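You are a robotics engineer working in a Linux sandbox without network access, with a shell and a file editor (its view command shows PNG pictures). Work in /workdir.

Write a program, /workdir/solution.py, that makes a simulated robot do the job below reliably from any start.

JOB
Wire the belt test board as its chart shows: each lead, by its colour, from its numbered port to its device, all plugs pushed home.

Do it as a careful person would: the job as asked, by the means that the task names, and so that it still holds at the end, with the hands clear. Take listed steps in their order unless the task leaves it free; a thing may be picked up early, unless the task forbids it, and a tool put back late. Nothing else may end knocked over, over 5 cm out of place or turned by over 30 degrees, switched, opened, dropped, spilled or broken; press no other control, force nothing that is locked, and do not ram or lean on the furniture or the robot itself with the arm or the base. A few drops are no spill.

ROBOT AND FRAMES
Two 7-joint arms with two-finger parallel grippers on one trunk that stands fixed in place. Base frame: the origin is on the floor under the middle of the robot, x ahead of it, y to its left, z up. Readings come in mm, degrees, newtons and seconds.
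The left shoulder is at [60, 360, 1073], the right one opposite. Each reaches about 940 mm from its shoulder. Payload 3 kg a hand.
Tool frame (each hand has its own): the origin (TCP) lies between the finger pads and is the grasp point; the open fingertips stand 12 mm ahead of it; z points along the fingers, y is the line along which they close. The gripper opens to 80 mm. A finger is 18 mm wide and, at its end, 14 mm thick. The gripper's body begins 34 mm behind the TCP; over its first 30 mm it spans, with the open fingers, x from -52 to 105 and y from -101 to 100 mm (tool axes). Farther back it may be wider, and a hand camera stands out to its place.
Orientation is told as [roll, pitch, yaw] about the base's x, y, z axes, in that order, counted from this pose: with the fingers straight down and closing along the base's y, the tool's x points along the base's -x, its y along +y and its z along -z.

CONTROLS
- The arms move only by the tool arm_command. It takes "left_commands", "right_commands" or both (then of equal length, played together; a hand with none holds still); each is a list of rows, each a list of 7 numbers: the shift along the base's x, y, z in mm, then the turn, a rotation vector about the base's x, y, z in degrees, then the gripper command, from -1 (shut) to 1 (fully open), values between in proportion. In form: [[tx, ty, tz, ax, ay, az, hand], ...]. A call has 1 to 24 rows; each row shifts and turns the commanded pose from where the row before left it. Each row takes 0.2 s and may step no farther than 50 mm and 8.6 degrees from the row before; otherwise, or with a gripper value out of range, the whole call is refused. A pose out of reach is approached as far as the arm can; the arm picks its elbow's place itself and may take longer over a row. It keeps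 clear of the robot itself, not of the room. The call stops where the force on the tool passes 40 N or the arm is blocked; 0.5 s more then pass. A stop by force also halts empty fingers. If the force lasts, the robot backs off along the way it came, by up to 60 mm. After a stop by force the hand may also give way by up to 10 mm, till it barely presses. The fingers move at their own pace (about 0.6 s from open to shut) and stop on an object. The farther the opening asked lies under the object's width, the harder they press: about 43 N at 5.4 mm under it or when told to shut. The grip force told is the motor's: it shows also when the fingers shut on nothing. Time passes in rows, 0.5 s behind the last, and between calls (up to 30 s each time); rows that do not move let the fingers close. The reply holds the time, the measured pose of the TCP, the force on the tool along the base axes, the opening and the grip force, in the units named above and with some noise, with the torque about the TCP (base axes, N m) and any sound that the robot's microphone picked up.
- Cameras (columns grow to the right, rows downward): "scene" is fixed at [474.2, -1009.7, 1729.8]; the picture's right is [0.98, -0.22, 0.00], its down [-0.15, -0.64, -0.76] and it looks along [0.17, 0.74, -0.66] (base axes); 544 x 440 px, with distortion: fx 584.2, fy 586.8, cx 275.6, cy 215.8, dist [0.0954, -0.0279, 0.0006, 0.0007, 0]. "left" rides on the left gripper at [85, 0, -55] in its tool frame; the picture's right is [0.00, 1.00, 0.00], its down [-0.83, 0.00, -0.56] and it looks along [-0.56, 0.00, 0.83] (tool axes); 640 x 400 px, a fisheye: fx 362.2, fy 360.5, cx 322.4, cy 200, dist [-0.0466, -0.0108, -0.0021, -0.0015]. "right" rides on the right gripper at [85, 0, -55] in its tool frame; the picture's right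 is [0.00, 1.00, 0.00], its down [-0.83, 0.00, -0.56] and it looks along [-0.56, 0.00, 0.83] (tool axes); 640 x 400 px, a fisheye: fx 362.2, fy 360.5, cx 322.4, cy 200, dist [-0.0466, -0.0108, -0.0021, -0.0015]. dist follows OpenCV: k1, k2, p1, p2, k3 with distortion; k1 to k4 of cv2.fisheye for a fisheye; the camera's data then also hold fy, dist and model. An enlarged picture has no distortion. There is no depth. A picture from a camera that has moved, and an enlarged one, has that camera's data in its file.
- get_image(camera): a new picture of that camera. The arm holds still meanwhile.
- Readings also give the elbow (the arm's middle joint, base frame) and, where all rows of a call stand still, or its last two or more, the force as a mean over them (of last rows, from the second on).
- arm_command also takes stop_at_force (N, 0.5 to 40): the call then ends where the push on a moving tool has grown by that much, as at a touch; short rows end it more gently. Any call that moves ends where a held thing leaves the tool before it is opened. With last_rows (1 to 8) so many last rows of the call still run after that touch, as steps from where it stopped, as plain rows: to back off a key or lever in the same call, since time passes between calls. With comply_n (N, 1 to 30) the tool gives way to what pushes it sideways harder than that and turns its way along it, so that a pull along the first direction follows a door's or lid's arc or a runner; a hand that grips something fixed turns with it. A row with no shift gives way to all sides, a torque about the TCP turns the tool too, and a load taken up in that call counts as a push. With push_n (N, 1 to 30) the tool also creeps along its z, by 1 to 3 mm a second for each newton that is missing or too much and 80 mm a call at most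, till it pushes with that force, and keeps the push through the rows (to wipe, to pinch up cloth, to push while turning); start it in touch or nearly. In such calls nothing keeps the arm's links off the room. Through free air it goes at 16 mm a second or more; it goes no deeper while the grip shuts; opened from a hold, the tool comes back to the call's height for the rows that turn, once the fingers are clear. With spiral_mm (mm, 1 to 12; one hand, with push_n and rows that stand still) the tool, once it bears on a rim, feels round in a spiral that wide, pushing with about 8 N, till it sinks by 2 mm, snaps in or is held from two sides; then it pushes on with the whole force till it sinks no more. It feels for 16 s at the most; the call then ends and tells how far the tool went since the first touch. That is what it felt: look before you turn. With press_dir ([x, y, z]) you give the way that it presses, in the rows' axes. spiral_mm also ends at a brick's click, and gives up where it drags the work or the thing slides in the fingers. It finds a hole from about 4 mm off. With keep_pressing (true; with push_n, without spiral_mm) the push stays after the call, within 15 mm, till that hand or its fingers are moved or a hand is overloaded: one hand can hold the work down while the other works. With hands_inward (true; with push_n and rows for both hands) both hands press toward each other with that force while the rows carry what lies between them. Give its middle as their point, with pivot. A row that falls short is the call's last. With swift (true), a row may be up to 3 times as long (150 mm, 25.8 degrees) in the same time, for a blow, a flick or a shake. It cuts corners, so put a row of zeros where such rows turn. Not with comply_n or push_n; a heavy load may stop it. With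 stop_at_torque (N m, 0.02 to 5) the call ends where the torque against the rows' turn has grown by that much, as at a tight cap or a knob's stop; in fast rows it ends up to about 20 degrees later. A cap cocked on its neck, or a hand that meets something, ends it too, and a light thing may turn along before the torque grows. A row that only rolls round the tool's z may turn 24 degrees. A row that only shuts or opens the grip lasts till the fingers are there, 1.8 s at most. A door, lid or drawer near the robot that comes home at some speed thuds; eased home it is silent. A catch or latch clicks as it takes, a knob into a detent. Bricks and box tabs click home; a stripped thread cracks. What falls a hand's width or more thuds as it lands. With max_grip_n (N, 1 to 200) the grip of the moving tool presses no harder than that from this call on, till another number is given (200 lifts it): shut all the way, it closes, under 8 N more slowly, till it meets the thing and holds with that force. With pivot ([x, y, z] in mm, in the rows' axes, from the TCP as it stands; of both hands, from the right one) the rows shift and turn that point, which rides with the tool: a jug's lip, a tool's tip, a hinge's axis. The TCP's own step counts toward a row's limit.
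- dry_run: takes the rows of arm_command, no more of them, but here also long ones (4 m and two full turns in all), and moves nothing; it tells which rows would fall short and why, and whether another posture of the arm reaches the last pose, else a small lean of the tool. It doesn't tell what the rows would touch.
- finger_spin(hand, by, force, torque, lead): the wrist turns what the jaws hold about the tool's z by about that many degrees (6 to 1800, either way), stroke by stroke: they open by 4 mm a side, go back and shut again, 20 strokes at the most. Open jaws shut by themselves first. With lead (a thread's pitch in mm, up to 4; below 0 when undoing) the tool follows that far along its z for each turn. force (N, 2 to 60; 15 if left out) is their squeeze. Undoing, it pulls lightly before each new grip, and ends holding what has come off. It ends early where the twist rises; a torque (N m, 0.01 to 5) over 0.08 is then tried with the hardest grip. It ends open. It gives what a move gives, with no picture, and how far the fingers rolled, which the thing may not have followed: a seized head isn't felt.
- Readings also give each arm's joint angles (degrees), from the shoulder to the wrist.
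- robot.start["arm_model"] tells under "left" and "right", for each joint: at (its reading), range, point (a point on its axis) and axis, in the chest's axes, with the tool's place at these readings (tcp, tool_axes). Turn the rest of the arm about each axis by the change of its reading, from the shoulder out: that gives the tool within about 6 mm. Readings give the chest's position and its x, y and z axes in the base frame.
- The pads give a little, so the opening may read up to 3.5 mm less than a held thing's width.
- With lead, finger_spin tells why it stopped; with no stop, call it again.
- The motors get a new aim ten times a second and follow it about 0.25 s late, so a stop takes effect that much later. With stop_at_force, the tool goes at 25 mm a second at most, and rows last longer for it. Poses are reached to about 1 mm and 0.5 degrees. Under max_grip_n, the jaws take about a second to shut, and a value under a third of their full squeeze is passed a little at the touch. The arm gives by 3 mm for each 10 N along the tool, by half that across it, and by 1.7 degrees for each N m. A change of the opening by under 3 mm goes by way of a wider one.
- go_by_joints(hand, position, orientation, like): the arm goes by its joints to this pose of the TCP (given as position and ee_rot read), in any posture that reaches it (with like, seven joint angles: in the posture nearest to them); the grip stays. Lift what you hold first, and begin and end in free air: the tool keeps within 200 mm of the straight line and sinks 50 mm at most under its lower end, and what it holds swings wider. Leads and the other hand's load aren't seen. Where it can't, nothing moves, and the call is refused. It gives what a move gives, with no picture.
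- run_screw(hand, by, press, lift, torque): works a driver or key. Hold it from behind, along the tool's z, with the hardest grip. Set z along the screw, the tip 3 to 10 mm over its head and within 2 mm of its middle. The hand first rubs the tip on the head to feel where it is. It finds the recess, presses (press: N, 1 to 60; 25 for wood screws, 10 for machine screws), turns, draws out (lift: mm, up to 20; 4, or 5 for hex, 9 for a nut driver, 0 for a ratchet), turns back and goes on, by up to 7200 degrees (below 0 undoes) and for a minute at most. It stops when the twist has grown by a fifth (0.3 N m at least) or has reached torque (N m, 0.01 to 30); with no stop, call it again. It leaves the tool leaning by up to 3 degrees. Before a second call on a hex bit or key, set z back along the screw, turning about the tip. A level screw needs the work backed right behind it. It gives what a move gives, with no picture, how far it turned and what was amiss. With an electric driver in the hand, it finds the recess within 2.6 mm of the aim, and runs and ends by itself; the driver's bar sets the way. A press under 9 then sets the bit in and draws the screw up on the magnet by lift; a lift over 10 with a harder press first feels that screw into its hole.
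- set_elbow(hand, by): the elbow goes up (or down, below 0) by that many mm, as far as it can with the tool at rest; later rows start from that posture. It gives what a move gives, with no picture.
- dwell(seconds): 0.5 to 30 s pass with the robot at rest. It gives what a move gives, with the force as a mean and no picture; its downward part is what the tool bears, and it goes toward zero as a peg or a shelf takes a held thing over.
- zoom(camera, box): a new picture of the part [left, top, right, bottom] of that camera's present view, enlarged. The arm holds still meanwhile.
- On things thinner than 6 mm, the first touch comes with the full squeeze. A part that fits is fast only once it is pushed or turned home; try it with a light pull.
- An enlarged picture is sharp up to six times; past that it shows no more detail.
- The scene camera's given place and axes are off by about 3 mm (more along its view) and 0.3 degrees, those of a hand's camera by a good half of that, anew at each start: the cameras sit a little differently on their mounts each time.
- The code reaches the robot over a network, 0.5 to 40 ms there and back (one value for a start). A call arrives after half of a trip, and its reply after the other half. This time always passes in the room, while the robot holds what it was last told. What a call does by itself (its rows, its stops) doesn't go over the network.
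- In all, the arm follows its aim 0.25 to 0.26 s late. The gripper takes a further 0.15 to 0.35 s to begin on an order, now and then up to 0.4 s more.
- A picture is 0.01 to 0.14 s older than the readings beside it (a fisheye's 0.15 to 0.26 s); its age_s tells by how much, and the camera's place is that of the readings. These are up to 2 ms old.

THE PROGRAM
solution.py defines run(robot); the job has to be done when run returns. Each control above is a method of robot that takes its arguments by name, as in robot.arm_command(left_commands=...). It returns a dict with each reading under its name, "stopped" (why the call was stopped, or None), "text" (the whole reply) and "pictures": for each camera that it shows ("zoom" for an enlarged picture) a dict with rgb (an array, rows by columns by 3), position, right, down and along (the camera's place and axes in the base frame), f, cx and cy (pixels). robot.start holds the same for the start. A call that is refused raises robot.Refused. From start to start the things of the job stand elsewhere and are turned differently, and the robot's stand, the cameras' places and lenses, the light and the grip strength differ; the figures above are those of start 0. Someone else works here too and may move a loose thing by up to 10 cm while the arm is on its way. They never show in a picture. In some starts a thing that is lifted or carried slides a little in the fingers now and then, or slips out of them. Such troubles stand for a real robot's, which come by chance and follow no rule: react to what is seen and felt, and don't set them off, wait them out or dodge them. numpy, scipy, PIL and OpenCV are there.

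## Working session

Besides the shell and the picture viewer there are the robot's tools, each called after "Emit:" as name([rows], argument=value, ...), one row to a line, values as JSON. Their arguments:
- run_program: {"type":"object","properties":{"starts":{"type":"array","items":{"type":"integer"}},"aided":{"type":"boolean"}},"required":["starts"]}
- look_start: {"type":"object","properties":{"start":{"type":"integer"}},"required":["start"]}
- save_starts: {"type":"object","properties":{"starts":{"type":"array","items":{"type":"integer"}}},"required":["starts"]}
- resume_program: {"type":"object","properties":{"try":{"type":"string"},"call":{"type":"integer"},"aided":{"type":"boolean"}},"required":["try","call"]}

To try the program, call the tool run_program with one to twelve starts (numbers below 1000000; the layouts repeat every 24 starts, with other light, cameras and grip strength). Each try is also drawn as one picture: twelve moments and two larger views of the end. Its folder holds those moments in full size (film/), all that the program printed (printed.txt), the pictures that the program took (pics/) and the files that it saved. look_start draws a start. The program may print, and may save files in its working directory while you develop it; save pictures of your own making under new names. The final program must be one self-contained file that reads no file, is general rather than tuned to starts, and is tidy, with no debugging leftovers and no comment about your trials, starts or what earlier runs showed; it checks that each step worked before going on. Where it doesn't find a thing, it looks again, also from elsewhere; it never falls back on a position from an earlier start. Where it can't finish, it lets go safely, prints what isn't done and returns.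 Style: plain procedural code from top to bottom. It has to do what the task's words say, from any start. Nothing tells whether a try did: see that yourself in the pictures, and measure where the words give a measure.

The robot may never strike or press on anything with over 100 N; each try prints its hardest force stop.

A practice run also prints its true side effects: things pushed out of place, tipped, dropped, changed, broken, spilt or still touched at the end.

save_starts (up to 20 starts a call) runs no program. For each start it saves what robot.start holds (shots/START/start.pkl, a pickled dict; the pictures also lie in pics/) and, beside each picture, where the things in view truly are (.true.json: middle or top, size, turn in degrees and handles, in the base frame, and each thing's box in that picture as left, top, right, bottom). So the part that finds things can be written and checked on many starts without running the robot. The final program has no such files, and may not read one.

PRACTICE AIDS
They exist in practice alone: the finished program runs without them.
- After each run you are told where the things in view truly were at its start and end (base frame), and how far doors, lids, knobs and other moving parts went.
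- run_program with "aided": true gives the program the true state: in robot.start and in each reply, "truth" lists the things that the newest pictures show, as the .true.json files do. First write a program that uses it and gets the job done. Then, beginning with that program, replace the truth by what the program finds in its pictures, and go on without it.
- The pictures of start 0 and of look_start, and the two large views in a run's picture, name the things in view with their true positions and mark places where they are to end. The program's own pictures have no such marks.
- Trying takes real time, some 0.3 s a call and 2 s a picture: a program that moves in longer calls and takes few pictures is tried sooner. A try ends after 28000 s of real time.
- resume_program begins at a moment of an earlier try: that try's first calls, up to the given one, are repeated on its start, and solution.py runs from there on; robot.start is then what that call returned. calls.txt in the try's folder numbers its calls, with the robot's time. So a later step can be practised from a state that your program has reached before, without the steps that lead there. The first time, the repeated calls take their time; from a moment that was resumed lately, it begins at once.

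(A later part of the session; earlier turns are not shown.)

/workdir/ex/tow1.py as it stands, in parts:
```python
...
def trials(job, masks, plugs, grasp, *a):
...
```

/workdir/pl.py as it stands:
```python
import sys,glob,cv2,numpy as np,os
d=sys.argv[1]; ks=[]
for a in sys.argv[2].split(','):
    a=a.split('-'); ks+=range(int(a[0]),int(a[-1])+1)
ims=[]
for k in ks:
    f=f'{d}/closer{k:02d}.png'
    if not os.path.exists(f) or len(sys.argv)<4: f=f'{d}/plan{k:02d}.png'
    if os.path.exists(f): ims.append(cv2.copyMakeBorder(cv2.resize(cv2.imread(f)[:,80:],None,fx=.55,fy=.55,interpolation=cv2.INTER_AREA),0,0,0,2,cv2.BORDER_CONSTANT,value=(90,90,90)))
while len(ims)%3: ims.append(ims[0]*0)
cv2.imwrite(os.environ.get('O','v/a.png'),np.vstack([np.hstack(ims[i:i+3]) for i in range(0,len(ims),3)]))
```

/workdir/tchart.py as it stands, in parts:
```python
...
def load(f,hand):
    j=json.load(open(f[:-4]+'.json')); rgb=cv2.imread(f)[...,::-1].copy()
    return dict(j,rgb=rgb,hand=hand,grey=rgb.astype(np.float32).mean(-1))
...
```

Emit:
run_program(starts=[0,2,4,5,7,10,12,13], aided=true)

```text
start 0: the program ran to its end; ended at 285 s after 133 calls; force stops 0; side effects: wi purple lead b on the floor; picture: runs/021_start0/film.png
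truly, at the start (base frame, mm): yellow lead middle [710.0, 349.0, 743.0]; yellow plug middle [683.0, 208.0, 747.0], turned -1.0 degrees; yellow plug middle [731.0, 207.0, 747.0], turned 178.0 degrees; green lead middle [543.0, -318.0, 741.0]; green plug middle [573.0, -178.0, 747.0], turned -23.0 degrees; green plug middle [617.0, -196.0, 747.0], turned -23.0 degrees; orange lead middle [641.0, 374.0, 743.0]; orange plug middle [586.0, 242.0, 747.0], turned -12.0 degrees; orange plug middle [632.0, 231.0, 747.0], turned 167.0 degrees; blue lead middle [641.0, -333.0, 743.0]; blue plug middle [683.0, -196.0, 747.0], turned 153.0 degrees; blue plug middle [725.0, -217.0, 747.0], turned 152.0 degrees; purple lead middle [561.0, 84.0, 743.0]; purple plug middle [605.0, -53.0, 747.0], turned -152.0 degrees; purple plug middle [647.0, -30.0, 747.0], turned -152.0 degrees
truly, at the end (base frame, mm): yellow lead middle [710.0, 349.0, 743.0]; yellow plug middle [683.0, 208.0, 747.0], turned -1.0 degrees; yellow plug middle [731.0, 207.0, 747.0], turned 178.0 degrees; green lead middle [601.0, -581.0, 668.0]; green plug middle [603.0, -423.0, 748.0], turned 18.0 degrees; orange lead middle [641.0, 374.0, 743.0]; orange plug middle [586.0, 242.0, 747.0], turned -12.0 degrees; orange plug middle [632.0, 231.0, 747.0], turned 167.0 degrees; blue lead middle [688.0, -566.0, 743.0]; blue plug middle [659.0, -426.0, 747.0], turned 4.0 degrees; blue plug middle [676.0, -427.0, 747.0], turned -167.0 degrees; purple lead middle [313.0, 50.0, 22.0]; purple plug middle [170.0, -66.0, 53.0], turned -70.0 degrees; purple plug middle [463.0, -41.0, 8.0], turned 40.0 degrees
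Stopped: done
Not done: 2 of the orange lead's plugs.
Not done: 2 of the yellow lead's plugs.
Not done: 2 of the green lead's plugs.
Not done: 2 of the blue lead's plugs.
Not done: 2 of the purple lead's plugs.
end 284.6 turns 3

start 2: the program ran to its end; ended at 705 s after 272 calls; force stops 0; side effects: none; picture: runs/021_start2/film.png
truly, at the start (base frame, mm): yellow lead middle [749.0, 258.0, 743.0]; yellow plug middle [698.0, 130.0, 747.0], turned -22.0 degrees; yellow plug middle [742.0, 112.0, 747.0], turned 157.0 degrees; green lead middle [585.0, -398.0, 743.0]; green plug middle [583.0, -254.0, 747.0], turned 0.0 degrees; green plug middle [630.0, -261.0, 747.0], turned -8.0 degrees; orange lead middle [634.0, 294.0, 743.0]; orange plug middle [609.0, 153.0, 747.0], turned 1.0 degrees; orange plug middle [657.0, 153.0, 747.0], turned 0.0 degrees; blue lead middle [663.0, -391.0, 743.0]; blue plug middle [676.0, -249.0, 747.0], turned 165.0 degrees; blue plug middle [722.0, -261.0, 747.0], turned 164.0 degrees; purple lead middle [629.0, 48.0, 743.0]; purple plug middle [585.0, -83.0, 747.0], turned 0.0 degrees; purple plug middle [632.0, -83.0, 747.0], turned 179.0 degrees
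truly, at the end (base frame, mm): yellow lead middle [749.0, 258.0, 743.0]; yellow plug middle [698.0, 130.0, 747.0], turned -22.0 degrees; yellow plug middle [742.0, 112.0, 747.0], turned 157.0 degrees; green lead middle [586.0, -617.0, 743.0]; green plug middle [567.0, -478.0, 747.0], turned 0.0 degrees; green plug middle [584.0, -476.0, 747.0], turned -171.0 degrees; orange lead middle [633.0, 294.0, 743.0]; orange plug middle [609.0, 153.0, 748.0], turned 4.0 degrees; orange plug middle [657.0, 153.0, 748.0], turned 177.0 degrees; blue lead middle [704.0, -610.0, 743.0]; blue plug middle [691.0, -466.0, 748.0], turned -6.0 degrees; blue plug middle [715.0, -472.0, 748.0], turned -171.0 degrees; purple lead middle [635.0, -276.0, 759.0]; purple plug middle [730.0, -437.0, 748.0], turned 45.0 degrees; purple plug middle [582.0, -80.0, 748.0], turned -170.0 degrees
Stopped: done
Not done: 2 of the orange lead's plugs.
Not done: 2 of the yellow lead's plugs.
Not done: 2 of the green lead's plugs.
Not done: 2 of the blue lead's plugs.
Not done: 2 of the purple lead's plugs.
end 705.3 turns 3

start 4: the program ran to its end; ended at 598 s after 227 calls; force stops 0; side effects: none; picture: runs/021_start4/film.png
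truly, at the start (base frame, mm): yellow lead middle [751.0, 321.0, 743.0]; yellow plug middle [691.0, 206.0, 747.0], turned -37.0 degrees; yellow plug middle [729.0, 177.0, 747.0], turned 142.0 degrees; green lead middle [633.0, -388.0, 744.0]; green plug middle [576.0, -253.0, 747.0], turned 15.0 degrees; green plug middle [618.0, -248.0, 747.0], turned 15.0 degrees; orange lead middle [620.0, 319.0, 743.0]; orange plug middle [573.0, 184.0, 747.0], turned -9.0 degrees; orange plug middle [620.0, 176.0, 747.0], turned 170.0 degrees; blue lead middle [685.0, -391.0, 744.0]; blue plug middle [673.0, -250.0, 747.0], turned 175.0 degrees; blue plug middle [721.0, -251.0, 747.0], turned 175.0 degrees; purple lead middle [644.0, 82.0, 743.0]; purple plug middle [649.0, -53.0, 747.0], turned 18.0 degrees; purple plug middle [695.0, -39.0, 747.0], turned -163.0 degrees
truly, at the end (base frame, mm): yellow lead middle [751.0, 321.0, 743.0]; yellow plug middle [691.0, 206.0, 747.0], turned -37.0 degrees; yellow plug middle [729.0, 177.0, 747.0], turned 142.0 degrees; green lead middle [637.0, -479.0, 744.0]; green plug middle [628.0, -336.0, 748.0], turned -2.0 degrees; green plug middle [646.0, -341.0, 748.0], turned 0.0 degrees; orange lead middle [630.0, 316.0, 743.0]; orange plug middle [573.0, 184.0, 747.0], turned -7.0 degrees; orange plug middle [665.0, 168.0, 747.0], turned -178.0 degrees; blue lead middle [687.0, -564.0, 744.0]; blue plug middle [673.0, -424.0, 748.0], turned 168.0 degrees; blue plug middle [703.0, -423.0, 748.0], turned -174.0 degrees; purple lead middle [515.0, -279.0, 732.0]; purple plug middle [643.0, -410.0, 753.0], turned 0.0 degrees; purple plug middle [579.0, -87.0, 748.0], turned 166.0 degrees
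Stopped: done
Not done: 2 of the orange lead's plugs.
Not done: 2 of the yellow lead's plugs.
Not done: 2 of the green lead's plugs.
Not done: 2 of the blue lead's plugs.
Not done: 2 of the purple lead's plugs.
end 598.3 turns 2

start 5: the program ran to its end; ended at 229 s after 170 calls; force stops 0; side effects: none; picture: runs/021_start5/film.png
truly, at the start (base frame, mm): yellow lead middle [660.0, 402.0, 744.0]; yellow plug middle [674.0, 259.0, 747.0], turned 19.0 degrees; yellow plug middle [723.0, 273.0, 748.0], turned -96.0 degrees; green lead middle [559.0, -317.0, 743.0]; green plug middle [579.0, -175.0, 747.0], turned -18.0 degrees; green plug middle [625.0, -190.0, 747.0], turned -18.0 degrees; orange lead middle [721.0, 319.0, 743.0]; orange plug middle [684.0, 181.0, 747.0], turned 174.0 degrees; orange plug middle [731.0, 176.0, 747.0], turned 174.0 degrees; blue lead middle [700.0, -278.0, 743.0]; blue plug middle [696.0, -135.0, 747.0], turned 172.0 degrees; blue plug middle [743.0, -142.0, 747.0], turned 171.0 degrees; purple lead middle [617.0, 120.0, 743.0]; purple plug middle [635.0, -22.0, 747.0], turned 17.0 degrees; purple plug middle [681.0, -9.0, 747.0], turned -164.0 degrees
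truly, at the end (base frame, mm): yellow lead middle [660.0, 402.0, 744.0]; yellow plug middle [674.0, 259.0, 747.0], turned 19.0 degrees; yellow plug middle [723.0, 273.0, 748.0], turned -96.0 degrees; green lead middle [534.0, -559.0, 642.0]; green plug middle [552.0, -562.0, 489.0], turned 70.0 degrees; green plug middle [507.0, -552.0, 513.0], turned 75.0 degrees; orange lead middle [721.0, 319.0, 743.0]; orange plug middle [684.0, 181.0, 747.0], turned 174.0 degrees; orange plug middle [731.0, 176.0, 747.0], turned 174.0 degrees; blue lead middle [685.0, -512.0, 743.0]; blue plug middle [666.0, -375.0, 747.0], turned 0.0 degrees; blue plug middle [682.0, -369.0, 747.0], turned -177.0 degrees; purple lead middle [575.0, 21.0, 746.0]; purple plug middle [728.0, 124.0, 747.0], turned 103.0 degrees; purple plug middle [647.0, -155.0, 748.0], turned 37.0 degrees
Stopped: done
Not done: 2 of the orange lead's plugs.
Not done: 2 of the yellow lead's plugs.
Not done: 2 of the green lead's plugs.
Not done: 2 of the blue lead's plugs.
Not done: 2 of the purple lead's plugs.
end 228.6 turns 3

start 7: the program ran to its end; ended at 684 s after 259 calls; force stops 0; side effects: none; picture: runs/021_start7/film.png
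truly, at the start (base frame, mm): yellow lead middle [684.0, 291.0, 743.0]; yellow plug middle [692.0, 148.0, 748.0], turned 53.0 degrees; yellow plug middle [738.0, 158.0, 747.0], turned -168.0 degrees; green lead middle [631.0, -405.0, 743.0]; green plug middle [586.0, -282.0, 747.0], turned -3.0 degrees; green plug middle [635.0, -251.0, 747.0], turned 8.0 degrees; orange lead middle [642.0, 183.0, 743.0]; orange plug middle [683.0, 70.0, 747.0], turned 2.0 degrees; orange plug middle [731.0, 72.0, 747.0], turned -178.0 degrees; blue lead middle [663.0, -418.0, 746.0]; blue plug middle [688.0, -278.0, 748.0], turned 166.0 degrees; blue plug middle [731.0, -292.0, 747.0], turned -19.0 degrees; purple lead middle [582.0, -15.0, 743.0]; purple plug middle [614.0, -155.0, 747.0], turned 23.0 degrees; purple plug middle [658.0, -136.0, 747.0], turned -158.0 degrees
truly, at the end (base frame, mm): yellow lead middle [684.0, 291.0, 743.0]; yellow plug middle [692.0, 148.0, 748.0], turned 51.0 degrees; yellow plug middle [738.0, 158.0, 747.0], turned -168.0 degrees; green lead middle [612.0, -630.0, 743.0]; green plug middle [573.0, -496.0, 748.0], turned -5.0 degrees; green plug middle [677.0, -486.0, 748.0], turned 164.0 degrees; orange lead middle [642.0, 183.0, 743.0]; orange plug middle [683.0, 70.0, 747.0], turned 3.0 degrees; orange plug middle [731.0, 72.0, 748.0], turned -178.0 degrees; blue lead middle [731.0, -615.0, 743.0]; blue plug middle [697.0, -481.0, 748.0], turned 179.0 degrees; blue plug middle [755.0, -468.0, 748.0], turned 19.0 degrees; purple lead middle [538.0, -95.0, 740.0]; purple plug middle [650.0, 41.0, 748.0], turned -55.0 degrees; purple plug middle [660.0, -239.0, 748.0], turned -131.0 degrees
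Stopped: done
Not done: 2 of the orange lead's plugs.
Not done: 2 of the yellow lead's plugs.
Not done: 2 of the green lead's plugs.
Not done: 2 of the blue lead's plugs.
Not done: 2 of the purple lead's plugs.
end 684.1 turns 3

start 10: the program ran to its end; ended at 292 s after 189 calls; force stops 0; side effects: none; picture: runs/021_start10/film.png
truly, at the start (base frame, mm): yellow lead middle [742.0, 431.0, 743.0]; yellow plug middle [669.0, 309.0, 747.0], turned 156.0 degrees; yellow plug middle [713.0, 290.0, 747.0], turned 157.0 degrees; green lead middle [633.0, -298.0, 743.0]; green plug middle [569.0, -169.0, 747.0], turned 40.0 degrees; green plug middle [615.0, -155.0, 747.0], turned 17.0 degrees; orange lead middle [576.0, 397.0, 743.0]; orange plug middle [563.0, 254.0, 747.0], turned 5.0 degrees; orange plug middle [611.0, 258.0, 747.0], turned -176.0 degrees; blue lead middle [754.0, -310.0, 745.0]; blue plug middle [690.0, -186.0, 747.0], turned -155.0 degrees; blue plug middle [733.0, -166.0, 747.0], turned 25.0 degrees; purple lead middle [656.0, 198.0, 743.0]; purple plug middle [578.0, 86.0, 747.0], turned -11.0 degrees; purple plug middle [624.0, 76.0, 747.0], turned 168.0 degrees
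truly, at the end (base frame, mm): yellow lead middle [742.0, 431.0, 743.0]; yellow plug middle [669.0, 309.0, 748.0], turned 158.0 degrees; yellow plug middle [713.0, 290.0, 747.0], turned 157.0 degrees; green lead middle [522.0, -555.0, 743.0]; green plug middle [580.0, -392.0, 748.0], turned -23.0 degrees; green plug middle [667.0, -539.0, 748.0], turned -75.0 degrees; orange lead middle [576.0, 397.0, 743.0]; orange plug middle [563.0, 254.0, 747.0], turned 5.0 degrees; orange plug middle [611.0, 258.0, 747.0], turned -176.0 degrees; blue lead middle [719.0, -521.0, 747.0]; blue plug middle [700.0, -385.0, 748.0], turned -178.0 degrees; blue plug middle [762.0, -377.0, 748.0], turned -178.0 degrees; purple lead middle [606.0, -7.0, 743.0]; purple plug middle [649.0, -193.0, 748.0], turned 35.0 degrees; purple plug middle [731.0, 118.0, 747.0], turned -57.0 degrees
Stopped: done
Not done: 2 of the orange lead's plugs.
Not done: 2 of the yellow lead's plugs.
Not done: 2 of the green lead's plugs.
Not done: 2 of the blue lead's plugs.
Not done: 2 of the purple lead's plugs.
end 292.4 turns 3

start 12: the program ran to its end; ended at 604 s after 243 calls; force stops 0; side effects: none; picture: runs/021_start12/film.png
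truly, at the start (base frame, mm): yellow lead middle [759.0, 291.0, 774.0]; yellow plug middle [698.0, 176.0, 747.0], turned 164.0 degrees; yellow plug middle [736.0, 158.0, 747.0], turned 159.0 degrees; green lead middle [564.0, -344.0, 743.0]; green plug middle [577.0, -201.0, 747.0], turned 122.0 degrees; green plug middle [623.0, -214.0, 747.0], turned -14.0 degrees; orange lead middle [665.0, 402.0, 743.0]; orange plug middle [603.0, 273.0, 747.0], turned -15.0 degrees; orange plug middle [649.0, 260.0, 747.0], turned 163.0 degrees; blue lead middle [748.0, -394.0, 743.0]; blue plug middle [686.0, -267.0, 747.0], turned -160.0 degrees; blue plug middle [731.0, -250.0, 747.0], turned -161.0 degrees; purple lead middle [673.0, 90.0, 743.0]; purple plug middle [694.0, -51.0, 747.0], turned 17.0 degrees; purple plug middle [740.0, -37.0, 747.0], turned -164.0 degrees
truly, at the end (base frame, mm): yellow lead middle [759.0, 291.0, 774.0]; yellow plug middle [698.0, 176.0, 747.0], turned 164.0 degrees; yellow plug middle [736.0, 158.0, 747.0], turned 159.0 degrees; green lead middle [598.0, -569.0, 743.0]; green plug middle [577.0, -428.0, 748.0], turned -1.0 degrees; green plug middle [606.0, -429.0, 748.0], turned -171.0 degrees; orange lead middle [665.0, 402.0, 743.0]; orange plug middle [603.0, 273.0, 747.0], turned -15.0 degrees; orange plug middle [649.0, 260.0, 747.0], turned 163.0 degrees; blue lead middle [715.0, -567.0, 743.0]; blue plug middle [697.0, -428.0, 748.0], turned 31.0 degrees; blue plug middle [759.0, -425.0, 748.0], turned 175.0 degrees; purple lead middle [553.0, -178.0, 741.0]; purple plug middle [656.0, -352.0, 747.0], turned -116.0 degrees; purple plug middle [632.0, 27.0, 748.0], turned 158.0 degrees
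Stopped: done
Not done: 2 of the orange lead's plugs.
Not done: 2 of the yellow lead's plugs.
Not done: 2 of the green lead's plugs.
Not done: 2 of the blue lead's plugs.
Not done: 2 of the purple lead's plugs.
end 604.2 turns 3

start 13: the program ran to its end; ended at 400 s after 172 calls; force stops 0; side effects: wi purple lead a on the floor; wi purple lead b on the floor; picture: runs/021_start13/film.png
truly, at the start (base frame, mm): yellow lead middle [708.0, 298.0, 743.0]; yellow plug middle [682.0, 157.0, 747.0], turned -1.0 degrees; yellow plug middle [729.0, 156.0, 747.0], turned 179.0 degrees; green lead middle [567.0, -320.0, 743.0]; green plug middle [578.0, -177.0, 747.0], turned -12.0 degrees; green plug middle [624.0, -188.0, 747.0], turned -13.0 degrees; orange lead middle [570.0, 384.0, 743.0]; orange plug middle [592.0, 243.0, 747.0], turned 20.0 degrees; orange plug middle [637.0, 258.0, 747.0], turned -162.0 degrees; blue lead middle [704.0, -365.0, 743.0]; blue plug middle [677.0, -225.0, 747.0], turned -179.0 degrees; blue plug middle [725.0, -223.0, 747.0], turned -180.0 degrees; purple lead middle [675.0, 114.0, 743.0]; purple plug middle [662.0, 0.0, 747.0], turned -29.0 degrees; purple plug middle [704.0, -23.0, 747.0], turned 150.0 degrees
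truly, at the end (base frame, mm): yellow lead middle [707.0, 299.0, 743.0]; yellow plug middle [686.0, 159.0, 748.0], turned 8.0 degrees; yellow plug middle [729.0, 156.0, 747.0], turned 179.0 degrees; green lead middle [605.0, -570.0, 743.0]; green plug middle [585.0, -431.0, 747.0], turned -1.0 degrees; green plug middle [650.0, -428.0, 748.0], turned 172.0 degrees; orange lead middle [570.0, 384.0, 743.0]; orange plug middle [592.0, 243.0, 747.0], turned 20.0 degrees; orange plug middle [637.0, 258.0, 747.0], turned -162.0 degrees; blue lead middle [733.0, -561.0, 743.0]; blue plug middle [734.0, -414.0, 747.0], turned 22.0 degrees; blue plug middle [752.0, -429.0, 747.0], turned -173.0 degrees; purple lead middle [537.0, 61.0, 4.0]; purple plug middle [388.0, 126.0, 8.0], turned 48.0 degrees; purple plug middle [460.0, -41.0, 8.0], turned -110.0 degrees
Stopped: done
Not done: 2 of the orange lead's plugs.
Not done: 2 of the yellow lead's plugs.
Not done: 2 of the green lead's plugs.
Not done: 2 of the blue lead's plugs.
Not done: 2 of the purple lead's plugs.
end 400.2 turns 3
```

```bash
cd /workdir; cat > tr.py <<'E'
import sys,glob,json,numpy as np
rows=[]
for f in sorted(glob.glob('runs/%s_start*/trials.txt'%sys.argv[1])):
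    for l in open(f):
        r=json.loads(l); r['st']=f.split('start')[1].split('/')[0]
        P=[p for n,p in r['end'] if n=='plug']; A=np.array([-40,r['socket'],58])
        B=max(P,key=lambda p:np.linalg.norm(p-A)) if P else None
        r['B']=B if B is not None and np.linalg.norm(B-A)>30 else None
        rows.append(r)
for r in rows:
    if not r['ok'] or r['gap']<12: continue
    B=r['B']; s=r['side']
    r['span']=None if B is None else s*(B[1]-r['socket']); r['on']=B is not None and B[2]>0
good=[r for r in rows if 'on' in r]
print(len(rows),len(good),sum(r['on'] for r in good))
for r in good: r['nat']=r['side']==r['chir']
for key in sys.argv[2].split(','):
    for v in sorted({r[key] for r in good}):
        g=[r for r in good if r[key]==v]; on=[r for r in g if r['on']]
        print(key,v,'n',len(g),'off',len(g)-len(on),'span-S %.0f+-%.0f'%(np.mean([r['span']-r['S'] for r in on]),np.std([r['span']-r['S'] for r in on])),'x %.0f+-%.0f'%(np.mean([r['B'][0] for r in on]),np.std([r['B'][0] for r in on])))
E
python3 tr.py 021 nat,S,psi,lam,k,xb,xm,step,Z; for s in 0 5 10 13; do echo == $s; wc -l < runs/021_start$s/trials.txt;  tail -2 runs/021_start$s/trials.txt | cut -c1-420; grep -E "STOP|short" runs/021_start$s/log.txt | head -3 | cut -c1-260; done
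```

```text
177 136 121
nat False n 40 off 8 span-S -23+-39 x -179+-32
nat True n 96 off 7 span-S -42+-32 x -163+-34
S 300.0 n 52 off 7 span-S -24+-35 x -166+-33
S 360.0 n 43 off 3 span-S -34+-31 x -171+-35
S 420.0 n 41 off 5 span-S -57+-29 x -165+-35
psi 0.0 n 36 off 2 span-S -38+-37 x -169+-32
psi 35.0 n 48 off 2 span-S -34+-29 x -169+-35
psi 65.0 n 52 off 11 span-S -40+-39 x -164+-36
lam 10.0 n 39 off 5 span-S -31+-30 x -168+-35
lam 30.0 n 49 off 4 span-S -42+-34 x -168+-34
lam 45.0 n 48 off 6 span-S -37+-38 x -167+-34
k 0.6 n 48 off 5 span-S -49+-35 x -165+-37
k 0.8 n 50 off 5 span-S -37+-34 x -171+-31
k 1.0 n 38 off 5 span-S -22+-29 x -165+-35
xb -170.0 n 78 off 10 span-S -33+-34 x -179+-30
xb -130.0 n 58 off 5 span-S -43+-35 x -153+-34
xm -190.0 n 65 off 7 span-S -34+-37 x -174+-34
xm -140.0 n 71 off 8 span-S -41+-32 x -161+-34
step 12.0 n 72 off 11 span-S -34+-33 x -170+-32
step 22.0 n 64 off 4 span-S -41+-37 x -165+-36
Z 500.0 n 71 off 7 span-S -35+-35 x -173+-34
Z 540.0 n 65 off 8 span-S -40+-34 x -162+-33
== 0
7
{"n": 6, "ok": true, "gap": 13.5, "hand": "right", "chir": 1, "side": -1, "socket": 70, "S": 420.0, "psi": 65.0, "lam": 10.0, "k": 1.0, "xb": -130.0, "xm": -190.0, "step": 12.0, "Z": 540.0, "top": [1.0, -1.0, -1.0], "b0": [["lead", [-180.0, -363.0, 306.0]], ["plug", [-161.0, -310.0, 532.0]], ["plug", [-184.0, -355.0, 54.0]]], "end": [["lead", [-216.0, 28.0, -53.0]], ["plug", [-36.0, 71.0, 57.0]], ["plug", [-264.0, 17
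{"n": 7, "ok": false, "gap": 0.1, "hand": "right", "chir": 1, "side": 1, "socket": -330, "S": 300.0, "psi": 65.0, "lam": 30.0, "k": 1.0, "xb": -130.0, "xm": -140.0, "step": 22.0, "Z": 540.0, "top": [4.0, 10.0, -29.0], "b0": null, "end": [["lead", [-471.0, 49.0, -717.0]], ["plug", [-614.0, -67.0, -686.0]], ["plug", [-321.0, -42.0, -731.0]]]}
STOP n127 in row 24 (right hand): the held thing left the tool; the commanded pose is now the measured one [623.4, -53.0, 1249.3] [0.6, -27.8, -60.7]
== 5
22
{"n": 27, "ok": false, "gap": 13.9, "hand": "right", "chir": 1, "side": -1, "socket": 70, "S": 420.0, "psi": 65.0, "lam": 10.0, "k": 0.8, "xb": -130.0, "xm": -190.0, "step": 22.0, "Z": 540.0, "top": [98.0, 387.0, -402.0], "b0": [["lead", [-194.0, -21.0, 46.0]], ["plug", [-61.0, 71.0, 132.0]], ["plug", [-157.0, -214.0, 8.0]]], "end": [["lead", [-193.0, -21.0, 47.0]], ["plug", [-61.0, 70.0, 134.0]], ["plug", [-157.0, -
{"n": 28, "ok": false, "gap": 13.9, "hand": "right", "chir": 1, "side": 1, "socket": -410, "S": 360.0, "psi": 65.0, "lam": 30.0, "k": 0.6, "xb": -170.0, "xm": -140.0, "step": 12.0, "Z": 500.0, "top": [98.0, 156.0, -361.0], "b0": null, "end": [["lead", [-193.0, -21.0, 47.0]], ["plug", [-61.0, 69.0, 135.0]], ["plug", [-157.0, -214.0, 8.0]]]}
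short t: 182.3
short t: 183.1
short t: 183.8
== 10
24
{"n": 27, "ok": false, "gap": 13.5, "hand": "right", "chir": -1, "side": -1, "socket": 70, "S": 420.0, "psi": 35.0, "lam": 10.0, "k": 1.0, "xb": -130.0, "xm": -140.0, "step": 22.0, "Z": 540.0, "top": [83.0, 400.0, -420.0], "b0": [["lead", [-166.0, -43.0, 33.0]], ["plug", [-136.0, -245.0, 8.0]], ["plug", [-52.0, 65.0, 113.0]]], "end": [["lead", [-166.0, -43.0, 34.0]], ["plug", [-136.0, -245.0, 8.0]], ["plug", [-52.0, 
{"n": 28, "ok": false, "gap": 13.5, "hand": "right", "chir": -1, "side": 1, "socket": -270, "S": 300.0, "psi": 0.0, "lam": 45.0, "k": 1.0, "xb": -130.0, "xm": -190.0, "step": 22.0, "Z": 540.0, "top": [72.0, 14.0, -418.0], "b0": null, "end": [["lead", [-165.0, -43.0, 35.0]], ["plug", [-136.0, -245.0, 8.0]], ["plug", [-52.0, 64.0, 117.0]]]}
short t: 248.4
short t: 249.1
short t: 249.9
== 13
13
{"n": 12, "ok": true, "gap": 14.3, "hand": "right", "chir": 1, "side": 1, "socket": -290, "S": 300.0, "psi": 65.0, "lam": 10.0, "k": 0.6, "xb": -170.0, "xm": -190.0, "step": 12.0, "Z": 500.0, "top": [1.0, 0.0, -0.0], "b0": [["lead", [-214.0, -38.0, 246.0]], ["plug", [-163.0, -27.0, 490.0]], ["plug", [-261.0, -43.0, 2.0]]], "end": [["lead", [-208.0, -294.0, -50.0]], ["plug", [-39.0, -288.0, 53.0]], ["plug", [-265.0, -
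{"n": 13, "ok": false, "gap": 0.0, "hand": "right", "chir": 1, "side": 1, "socket": -370, "S": 360.0, "psi": 65.0, "lam": 30.0, "k": 1.0, "xb": -170.0, "xm": -190.0, "step": 22.0, "Z": 500.0, "top": [2.0, -3.0, -2.0], "b0": null, "end": [["lead", [-253.0, 54.0, -736.0]], ["plug", [-406.0, 91.0, -732.0]], ["plug", [-325.0, -41.0, -732.0]]]}
STOP n166 in row 4 (right hand): the held thing left the tool; the commanded pose is now the measured one [622.5, -47.7, 1237.9] [0.6, -29.3, -64.5]
```

```bash
cd /workdir; grep -A6 -m1 short runs/021_start5/log.txt | cut -c1-300; python3 - <<'E'
import sys; sys.argv=['','021','nat']
exec(open('tr.py').read())
for i,r in enumerate(rows):
    if 'on' in r and (not r['on']):
        nx=rows[i+1] if i+1<len(rows) else {}
        print(r['st'],r['n'],{k:r[k] for k in 'nat side socket S psi lam k xb xm step Z'.split()},r['B'],'prev on',rows[i-1].get('on'),'| next',nx.get('ok'),nx.get('gap'),nx.get('on'))
print()
for r in good:
    if r['b0']:
        P=sorted([p for n,p in r['b0'] if n=='plug'],key=lambda p:p[2])
        if len(P)==2: print('(%d,%d,%d|psi%d,l%d,Z%d)'%(P[0][0]+190,r['side']*(P[0][1]-r['socket'])-r['S']-20,P[0][2],r['psi'],r['lam'],r['Z']),end=' ')
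E
```

```text
short t: 182.3
left_position: [481.7, 381.2, 1001.1]
left_ee_rot: [0.0, 0.1, -0.2]
left_force: [-0.7, -0.7, 0.4]
left_torque: [0.02, -0.03, 0.0]
left_finger_gap: 80.1
short t: 183.1
177 136 121
nat False n 40 off 8 span-S -23+-39 x -179+-32
nat True n 96 off 7 span-S -42+-32 x -163+-34
0 2 {'nat': False, 'side': -1, 'socket': 70, 'S': 420.0, 'psi': 65.0, 'lam': 30.0, 'k': 0.8, 'xb': -130.0, 'xm': -140.0, 'step': 22.0, 'Z': 500.0} [-253.0, 19.0, -263.0] prev on True | next True 13.8 False
0 3 {'nat': True, 'side': 1, 'socket': -270, 'S': 300.0, 'psi': 0.0, 'lam': 45.0, 'k': 1.0, 'xb': -170.0, 'xm': -190.0, 'step': 12.0, 'Z': 540.0} [-251.0, -229.0, -270.0] prev on False | next True 13.5 False
0 4 {'nat': True, 'side': 1, 'socket': -410, 'S': 360.0, 'psi': 65.0, 'lam': 10.0, 'k': 0.6, 'xb': -170.0, 'xm': -190.0, 'step': 12.0, 'Z': 540.0} [-254.0, -472.0, -261.0] prev on False | next True 13.5 False
0 5 {'nat': True, 'side': 1, 'socket': -410, 'S': 420.0, 'psi': 65.0, 'lam': 45.0, 'k': 0.8, 'xb': -170.0, 'xm': -190.0, 'step': 22.0, 'Z': 500.0} [-253.0, -346.0, -262.0] prev on False | next True 13.5 False
0 6 {'nat': False, 'side': -1, 'socket': 70, 'S': 420.0, 'psi': 65.0, 'lam': 10.0, 'k': 1.0, 'xb': -130.0, 'xm': -190.0, 'step': 12.0, 'Z': 540.0} [-264.0, 17.0, -261.0] prev on False | next False 0.1 None
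12 0 {'nat': True, 'side': 1, 'socket': -350, 'S': 300.0, 'psi': 65.0, 'lam': 30.0, 'k': 0.8, 'xb': -170.0, 'xm': -190.0, 'step': 22.0, 'Z': 540.0} [-348.0, -297.0, -246.0] prev on None | next True 14.2 True
12 13 {'nat': False, 'side': -1, 'socket': 70, 'S': 300.0, 'psi': 65.0, 'lam': 45.0, 'k': 1.0, 'xb': -170.0, 'xm': -140.0, 'step': 12.0, 'Z': 500.0} [-259.0, 21.0, -265.0] prev on True | next True 14.3 False
12 16 {'nat': False, 'side': -1, 'socket': 70, 'S': 300.0, 'psi': 65.0, 'lam': 45.0, 'k': 0.6, 'xb': -130.0, 'xm': -190.0, 'step': 12.0, 'Z': 540.0} [-256.0, 35.0, -268.0] prev on False | next True 14.3 True
13 0 {'nat': False, 'side': -1, 'socket': 70, 'S': 360.0, 'psi': 35.0, 'lam': 30.0, 'k': 0.8, 'xb': -170.0, 'xm': -140.0, 'step': 12.0, 'Z': 500.0} [-251.0, 11.0, -260.0] prev on True | next True 14.1 True
13 4 {'nat': True, 'side': 1, 'socket': -410, 'S': 420.0, 'psi': 65.0, 'lam': 10.0, 'k': 1.0, 'xb': -170.0, 'xm': -140.0, 'step': 12.0, 'Z': 500.0} [-321.0, -312.0, -251.0] prev on True | next True 14.1 True
13 7 {'nat': False, 'side': -1, 'socket': 70, 'S': 420.0, 'psi': 65.0, 'lam': 10.0, 'k': 0.6, 'xb': -130.0, 'xm': -140.0, 'step': 22.0, 'Z': 500.0} [-261.0, 128.0, -251.0] prev on True | next True 14.1 False
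13 8 {'nat': False, 'side': -1, 'socket': 70, 'S': 300.0, 'psi': 65.0, 'lam': 45.0, 'k': 0.8, 'xb': -130.0, 'xm': -140.0, 'step': 12.0, 'Z': 540.0} [-257.0, 12.0, -259.0] prev on False | next True 14.1 False
13 9 {'nat': False, 'side': -1, 'socket': 70, 'S': 360.0, 'psi': 0.0, 'lam': 30.0, 'k': 0.6, 'xb': -170.0, 'xm': -140.0, 'step': 12.0, 'Z': 540.0} [-256.0, 19.0, -261.0] prev on False | next True 14.1 True
13 11 {'nat': True, 'side': 1, 'socket': -270, 'S': 300.0, 'psi': 35.0, 'lam': 45.0, 'k': 1.0, 'xb': -170.0, 'xm': -140.0, 'step': 12.0, 'Z': 540.0} [-201.0, -270.0, -264.0] prev on True | next True 14.3 False
13 12 {'nat': True, 'side': 1, 'socket': -290, 'S': 300.0, 'psi': 65.0, 'lam': 10.0, 'k': 0.6, 'xb': -170.0, 'xm': -190.0, 'step': 12.0, 'Z': 500.0} [-265.0, -291.0, -246.0] prev on False | next False 0.0 None

(11,1,55|psi0,l45,Z540) (6,-15,54|psi65,l10,Z540) (15,-27,88|psi35,l30,Z540) (8,-4,33|psi0,l45,Z500) (-7,20,71|psi65,l30,Z540) (-5,-10,26|psi35,l45,Z500) (-50,8,48|psi35,l10,Z500) (9,17,45|psi35,l10,Z500) (-37,-26,87|psi65,l10,Z540) (28,19,45|psi65,l10,Z500) (28,-25,56|psi35,l45,Z540) (29,-44,25|psi35,l45,Z500) (9,77,44|psi35,l30,Z500) (-13,32,37|psi65,l30,Z500) (-55,-2,77|psi0,l30,Z540) (-71,-73,2|psi65,l10,Z500) (2,-18,25|psi0,l45,Z500) (144,-110,106|psi0,l30,Z540) (-7,-33,68|psi0,l30,Z540) (34,-62,50|psi0,l45,Z540) (19,-1,48|psi65,l30,Z540) (43,-91,45|psi35,l45,Z540) (-25,-62,21|psi65,l45,Z500) (-9,-2,60|psi65,l10,Z540) (25,-106,47|psi35,l45,Z540) (-7,-103,43|psi65,l30,Z540) (-57,-31,74|psi35,l30,Z540) (-9,9,29|psi65,l30,Z500) (-4,7,28|psi0,l30,Z500) (-13,63,49|psi35,l10,Z500) (-2,-26,25|psi65,l45,Z500) (-22,-147,89|psi65,l30,Z540) (10,-30,27|psi35,l30,Z500) (-8,-7,27|psi35,l30,Z500) (-20,22,26|psi0,l45,Z500) (-53,3,74|psi65,l30,Z540) (-9,53,61|psi35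,l45,Z540) (-6,13,45|psi65,l10,Z500) (-5,13,45|psi35,l10,Z500) (13,0,55|psi0,l45,Z540) (39,-19,25|psi65,l45,Z500) (-16,51,63|psi65,l45,Z540) (4,9,26|psi65,l30,Z500) (-40,52,72|psi35,l30,Z540) (64,-15,59|psi65,l45,Z540) 
```

```bash
cd /workdir; awk '$2>172 && $2<185' runs/021_start5/calls.txt | cut -c1-100; sed -n 1,6p runs/021_start5/trials.txt | cut -c1-330 | tail -4; cat > solution.py <<'E'
import numpy as np
def show(r):
    t=r['text'].split('\n'); print([l for l in t if not l.startswith(('left_','right_t','right_f','right_g','chest','right_el'))], r['stopped'])
def run(robot):
    show(robot.start)
    show(robot.arm_command(right_commands=[[-20,0,-10,0,0,0,-1]]*2))
    show(robot.arm_command(right_commands=[[-10,-10,0,0,0,0,-1]]*3))
    show(robot.arm_command(right_commands=[[40,40,0,0,0,0,-1]]*0+[[0,40,0,0,0,0,-1]]*5))
    show(robot.arm_command(right_commands=[[0,-20,0,0,0,0,-1]]*2))
E
```

```text
94 172.2 s arm_command
95 177.5 s arm_command
96 181.4 s arm_command
97 181.4 s get_image
98 182.3 s arm_command
99 183.1 s arm_command
100 183.1 s get_image
101 183.8 s arm_command
102 184.5 s arm_command
103 184.5 s get_image
{"n": 2, "ok": false, "gap": 14.0, "hand": "right", "chir": 1, "side": 1, "socket": -390, "S": 300.0, "psi": 65.0, "lam": 10.0, "k": 0.8, "xb": -130.0, "xm": -140.0, "step": 12.0, "Z": 540.0, "top": [103.0, 196.0, -460.0], "b0": null, "end": [["lead", [-193.0, -29.0, 32.0]], ["plug", [-56.0, 71.0, 78.0]], ["plug", [-160.0, -215.
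{"n": 5, "ok": false, "gap": 14.0, "hand": "right", "chir": 1, "side": 1, "socket": -370, "S": 360.0, "psi": 35.0, "lam": 30.0, "k": 0.8, "xb": -130.0, "xm": -190.0, "step": 22.0, "Z": 500.0, "top": [79.0, 95.0, -415.0], "b0": null, "end": [["lead", [-193.0, -28.0, 33.0]], ["plug", [-56.0, 70.0, 82.0]], ["plug", [-159.0, -215.0,
{"n": 6, "ok": false, "gap": 14.0, "hand": "right", "chir": 1, "side": 1, "socket": -410, "S": 360.0, "psi": 35.0, "lam": 10.0, "k": 0.6, "xb": -170.0, "xm": -140.0, "step": 22.0, "Z": 500.0, "top": [79.0, 135.0, -411.0], "b0": [["lead", [-193.0, -28.0, 33.0]], ["plug", [-57.0, 70.0, 83.0]], ["plug", [-159.0, -215.0, 8.0]]], "en
{"n": 7, "ok": false, "gap": 14.0, "hand": "right", "chir": 1, "side": 1, "socket": -330, "S": 420.0, "psi": 0.0, "lam": 45.0, "k": 0.8, "xb": -130.0, "xm": -190.0, "step": 22.0, "Z": 500.0, "top": [68.0, -39.0, -407.0], "b0": null, "end": [["lead", [-192.0, -26.0, 37.0]], ["plug", [-56.0, 72.0, 97.0]], ["plug", [-159.0, -215.0,
```

Emit:
resume_program(try="021_start5", call=98)

```text
start 5: the program ran to its end; ended at 189 s after 4 calls; force stops 0; side effects: wi purple lead a is still touched; picture: runs/022_start5/film.png
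truly, at the start (base frame, mm): yellow lead middle [660.0, 402.0, 744.0]; yellow plug middle [674.0, 259.0, 747.0], turned 19.0 degrees; yellow plug middle [723.0, 273.0, 748.0], turned -96.0 degrees; green lead middle [559.0, -317.0, 743.0]; green plug middle [579.0, -175.0, 747.0], turned -18.0 degrees; green plug middle [625.0, -190.0, 747.0], turned -18.0 degrees; orange lead middle [721.0, 319.0, 743.0]; orange plug middle [684.0, 181.0, 747.0], turned 174.0 degrees; orange plug middle [731.0, 176.0, 747.0], turned 174.0 degrees; blue lead middle [700.0, -278.0, 743.0]; blue plug middle [696.0, -135.0, 747.0], turned 172.0 degrees; blue plug middle [743.0, -142.0, 747.0], turned 171.0 degrees; purple lead middle [617.0, 120.0, 743.0]; purple plug middle [635.0, -22.0, 747.0], turned 17.0 degrees; purple plug middle [681.0, -9.0, 747.0], turned -164.0 degrees
truly, at the end (base frame, mm): yellow lead middle [660.0, 402.0, 744.0]; yellow plug middle [674.0, 259.0, 747.0], turned 19.0 degrees; yellow plug middle [723.0, 273.0, 748.0], turned -96.0 degrees; green lead middle [592.0, -521.0, 743.0]; green plug middle [582.0, -381.0, 747.0], turned -4.0 degrees; green plug middle [600.0, -380.0, 747.0], turned -173.0 degrees; orange lead middle [721.0, 319.0, 743.0]; orange plug middle [684.0, 181.0, 747.0], turned 174.0 degrees; orange plug middle [731.0, 176.0, 747.0], turned 174.0 degrees; blue lead middle [702.0, -517.0, 743.0]; blue plug middle [675.0, -376.0, 748.0], turned -4.0 degrees; blue plug middle [747.0, -377.0, 748.0], turned -8.0 degrees; purple lead middle [518.0, 139.0, 1017.0]; purple plug middle [558.0, 69.0, 1215.0], turned 38.0 degrees; purple plug middle [535.0, 156.0, 769.0], turned 113.0 degrees
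['t: 184.3', 'right_position: [626.1, -56.6, 1240.7]', 'right_ee_rot: [-0.1, -10.0, -58.9]', 'right_joint angles: [47.4, 18.2, -20.6, 71.0, -3.7, 91.5, 86.6]', "right joints allow a turn about the tool's z of: [30.0, -300.0]"] None
['t: 185.3', 'right_position: [586.2, -56.5, 1219.8]', 'right_ee_rot: [-0.1, -10.0, -58.8]', 'right_joint angles: [50.6, 9.5, -19.4, 85.5, -6.9, 85.7, 90.8]', "right joints allow a turn about the tool's z of: [30.0, -300.0]"] None
['t: 186.4', 'right_position: [556.4, -85.5, 1219.4]', 'right_ee_rot: [-0.2, -10.0, -58.8]', 'right_joint angles: [51.2, 1.1, -19.0, 95.7, -9.7, 83.6, 92.2]', "right joints allow a turn about the tool's z of: [20.0, -300.0]"] None
['t: 187.9', 'right_position: [555.9, 113.5, 1221.0]', 'right_ee_rot: [-0.1, -10.1, -58.8]', 'right_joint angles: [56.2, 32.6, -16.7, 50.9, -1.0, 99.7, 100.6]', "right joints allow a turn about the tool's z of: [20.0, -320.0]"] None
['t: 188.8', 'right_position: [555.7, 73.2, 1220.9]', 'right_ee_rot: [-0.1, -10.0, -58.9]', 'right_joint angles: [56.7, 23.0, -17.4, 66.0, -3.1, 93.6, 99.3]', "right joints allow a turn about the tool's z of: [20.0, -310.0]"] None
```

```bash
cd /workdir; cat > solution.py <<'E'
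import numpy as np
def run(robot):
    def go(tag, rows):
        r=robot.arm_command(right_commands=rows); t=r['text'].split('\n')
        print(tag,r['t'],r['right_position'],r['right_ee_rot'],r['right_joint angles'][3],[l for l in t if not l.startswith(('left','right_','chest','right j','t:'))], r['stopped']); return r
    robot.arm_command(left_commands=[[0,20,0,0,0,0,1]]*9)
    go('in',[[10,14,-10,0,-10/22,0,1]]*22)
    go('out',[[8,10,-2,0,0,0,1]]*12)
    go('up',[[0,0,12,0,0,0,1]]*4)
    go('back',[[-12,0,12,0,0,0,1]]*4)
    go('out',[[8,10,-6,0,0,0,1]]*12)
    go('small back',[[-3,0,3,0,0,0,1]]*8)
    go('big back',[[-25,-20,0,0,0,0,1]]*2)
E
```

```text
(no output)
```

Emit:
run_program(starts=[0], aided=true)

```text
start 0: the program ran to its end; ended at 17 s after 8 calls; force stops 0; side effects: none; picture: runs/023_start0/film.png
truly, at the start (base frame, mm): yellow lead middle [710.0, 349.0, 743.0]; yellow plug middle [683.0, 208.0, 747.0], turned -1.0 degrees; yellow plug middle [731.0, 207.0, 747.0], turned 178.0 degrees; green lead middle [543.0, -318.0, 741.0]; green plug middle [573.0, -178.0, 747.0], turned -23.0 degrees; green plug middle [617.0, -196.0, 747.0], turned -23.0 degrees; orange lead middle [641.0, 374.0, 743.0]; orange plug middle [586.0, 242.0, 747.0], turned -12.0 degrees; orange plug middle [632.0, 231.0, 747.0], turned 167.0 degrees; blue lead middle [641.0, -333.0, 743.0]; blue plug middle [683.0, -196.0, 747.0], turned 153.0 degrees; blue plug middle [725.0, -217.0, 747.0], turned 152.0 degrees; purple lead middle [561.0, 84.0, 743.0]; purple plug middle [605.0, -53.0, 747.0], turned -152.0 degrees; purple plug middle [647.0, -30.0, 747.0], turned -152.0 degrees
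truly, at the end (base frame, mm): yellow lead middle [710.0, 349.0, 743.0]; yellow plug middle [683.0, 208.0, 747.0], turned -1.0 degrees; yellow plug middle [731.0, 207.0, 747.0], turned 178.0 degrees; green lead middle [543.0, -318.0, 741.0]; green plug middle [573.0, -178.0, 747.0], turned -23.0 degrees; green plug middle [617.0, -196.0, 747.0], turned -23.0 degrees; orange lead middle [641.0, 374.0, 743.0]; orange plug middle [586.0, 242.0, 747.0], turned -12.0 degrees; orange plug middle [632.0, 231.0, 747.0], turned 167.0 degrees; blue lead middle [641.0, -333.0, 743.0]; blue plug middle [683.0, -196.0, 747.0], turned 153.0 degrees; blue plug middle [725.0, -217.0, 747.0], turned 152.0 degrees; purple lead middle [561.0, 84.0, 743.0]; purple plug middle [605.0, -53.0, 747.0], turned -152.0 degrees; purple plug middle [647.0, -30.0, 747.0], turned -152.0 degrees
in 7.3 [681.6, 63.9, 839.0] [-0.3, -9.9, -0.1] 81.5 [] None
out 9.3 [732.7, 131.0, 825.9] [-0.1, -10.0, 0.0] 25.1 ['right hand out of reach, approached as far as the arm can: row 7 (row 7: the arm is stretched; short by 4.0 mm and 0.0 degrees)'] None
up 10.8 [732.3, 131.7, 873.0] [0.0, -9.9, 0.0] 35.5 [] None
back 12.2 [684.4, 131.1, 921.8] [0.0, -10.0, 0.0] 64.5 [] None
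out 13.8 [709.9, 162.5, 902.7] [0.0, -10.0, 0.0] 25.8 ['right hand out of reach, approached as far as the arm can: row 4 (row 4: the arm is stretched; short by 11.0 mm and 0.0 degrees)'] None
small back 15.9 [686.8, 162.9, 925.6] [-0.1, -10.0, 0.0] 51.1 [] None
big back 16.9 [635.8, 122.0, 924.6] [0.1, -10.1, 0.0] 82.3 [] None
```

```bash
cd /workdir; ls runs/018_start13/film runs/018_start3/film; python3 - <<'E'
import pickle,numpy as np,sys
sys.path.insert(0,'.'); import sol as S
st,m=pickle.load(open('runs/018_start13/closer18.pkl','rb')); print(st['reading']['t'])
E
grep -A14 "^plan 18" runs/018_start13/log.txt | cut -c1-160; grep -A14 "^plan 11" runs/018_start3/log.txt | cut -c1-160
```

```text
runs/018_start13/film:
00_0s.png
01_27s.png
02_73s.png
03_98s.png
04_138s.png
05_178s.png
06_248s.png
07_311s.png
08_431s.png
09_533s.png
10_699s.png
11_770s.png

runs/018_start3/film:
00_0s.png
01_27s.png
02_74s.png
03_101s.png
04_129s.png
05_182s.png
06_226s.png
07_317s.png
08_394s.png
09_489s.png
10_673s.png
11_710s.png
702.0
plan 18 t=696 real 1083 n427 R blue>-42 relay c6.7 yaw 69 s-1 w14 b74 at -53,-496
closer 18 t=702 real 1092 n430 R blue>-42 relay c6.8 yaw 86 s-1 w14 b83 at -22,-496
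lowered -0.5 [-0.8 -0.6  0.6]
shut 3.4 22.2 [ -23.1 -496.5   13.5]
spot (array([-172., -416.,   14.]), np.float64(105.0))
carry True None 3.4 [ 0.3 -0.9 -0.3]
carry True None 3.4 [-0.   0.8 -0.9]
carry True None 3.4 [-0.   0.7 -0.5]
leads {}
plan 19 t=732 real 1141 n450 none
leads {}
plan 20 t=741 real 1153 n457 none
leads {}
plan 21 t=749 real 1167 n464 none
leads {}
plan 11 t=461 real 731 n294 R green>42 relay c5.0 yaw 89 s1 w23 b8 at -135,-435
closer 11 t=468 real 739 n297 R green>42 relay c5.0 yaw 87 s1 w23 b8 at -136,-428
lowered 0.5 [-0.3 -0.4  0.5]
shut 13.8 43.5 [-135.7 -428.4   14.6]
spot (array([-160.,  144.,   14.]), np.float64(75.0))
tow [-155. -304.   14.] 0.1
carry True None 13.8 [ 0.  0. -1.]
carry True None 13.8 [-0.4 -0.1 -0.4]
carry True None 13.8 [-0.8 -0.4  0.3]
carry True None 13.8 [-0.8  0.   0.2]
leads {'b': -0.8}
plan 12 t=503 real 797 n317 R blue>-42 relay c6.0 yaw 73 s-1 w14 b47 at -60,-478
closer 12 t=509 real 804 n320 R blue>-42 relay c6.2 yaw 77 s-1 w14 b56 at -60,-480
lowered 0.4 [0.2 0.1 0.1]
shut 2.6 43.0 [ -60.3 -480.1   15.1]
```

```bash
cd /workdir; grep -A22 "^plan 21" runs/018_start8/log.txt | cut -c1-230; python3 pl.py runs/018_start8 3-5,14-16,21-23; O=v/b.png python3 pl.py runs/018_start13 13,14 c; python3 -c "
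import cv2,numpy as np
cv2.imwrite('v/a.png',np.vstack([cv2.imread('v/a.png'),cv2.imread('v/b.png')]))"
```

```text
plan 21 t=790 real 1330 n489 L green>42 direct c7.1 yaw -46 s1 w47 b8 at -144,-55
closer 21 t=795 real 1341 n492 L green>42 direct c7.6 yaw -47 s1 w63 b8 at -149,-61
lowered -0.6 [-0.1 -0.3 -0.5]
shut 14.0 42.6 [-149.9  -62.    13.8]
carry True None 14.0 [-0.7  0.9  0.2]
carry True None 14.0 [ 0.6 -0.  -0.1]
fit [-7.   -0.98  3.66 -8.81  0.3 ] 0.97
push [10.9 -0.3 -0.4] [-1.9 -0.2  2. ] stopped in row 3 (left hand): it sank and bears again, or is held from two sides; the commanded pose is now the measured one True
STOP n511 in row 6 (left hand): the force on the tool passed its limit at 45 N (the readings are from after the  [641.7, 14.9, 937.9] [1.9, -0.3, 0.6]
seated yellow 84 0.5 true (21, [765.0, 85.0, 790.0], 94)
seated green 42 0.55 true (21, [770.0, 42.0, 792.0], 89)
seated yellow -175 0.0 true (21, [769.0, -171.0, 796.0], 80)
fit [0. 0. 0. 0. 0.] 0.0
inspect yellow -175 None true (21, [769.0, -171.0, 796.0], 80)
leads {'y': -60.0, 'b': -1.5}
plan 22 t=833 real 1487 n519 none
seated yellow 84 1.0 true (22, [765.0, 85.0, 790.0], 94)
seated green 42 0.23 true (22, [770.0, 42.0, 792.0], 89)
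fit [-1.379e+01  0.000e+00 -0.000e+00  1.000e-02 -1.000e-02] 0.25
inspect green 42 None true (22, [770.0, 42.0, 792.0], 89)
leads {'y': -60.0, 'g': -60.0, 'b': -1.5}
plan 23 t=851 real 1517 n529 none
anew yellow
```

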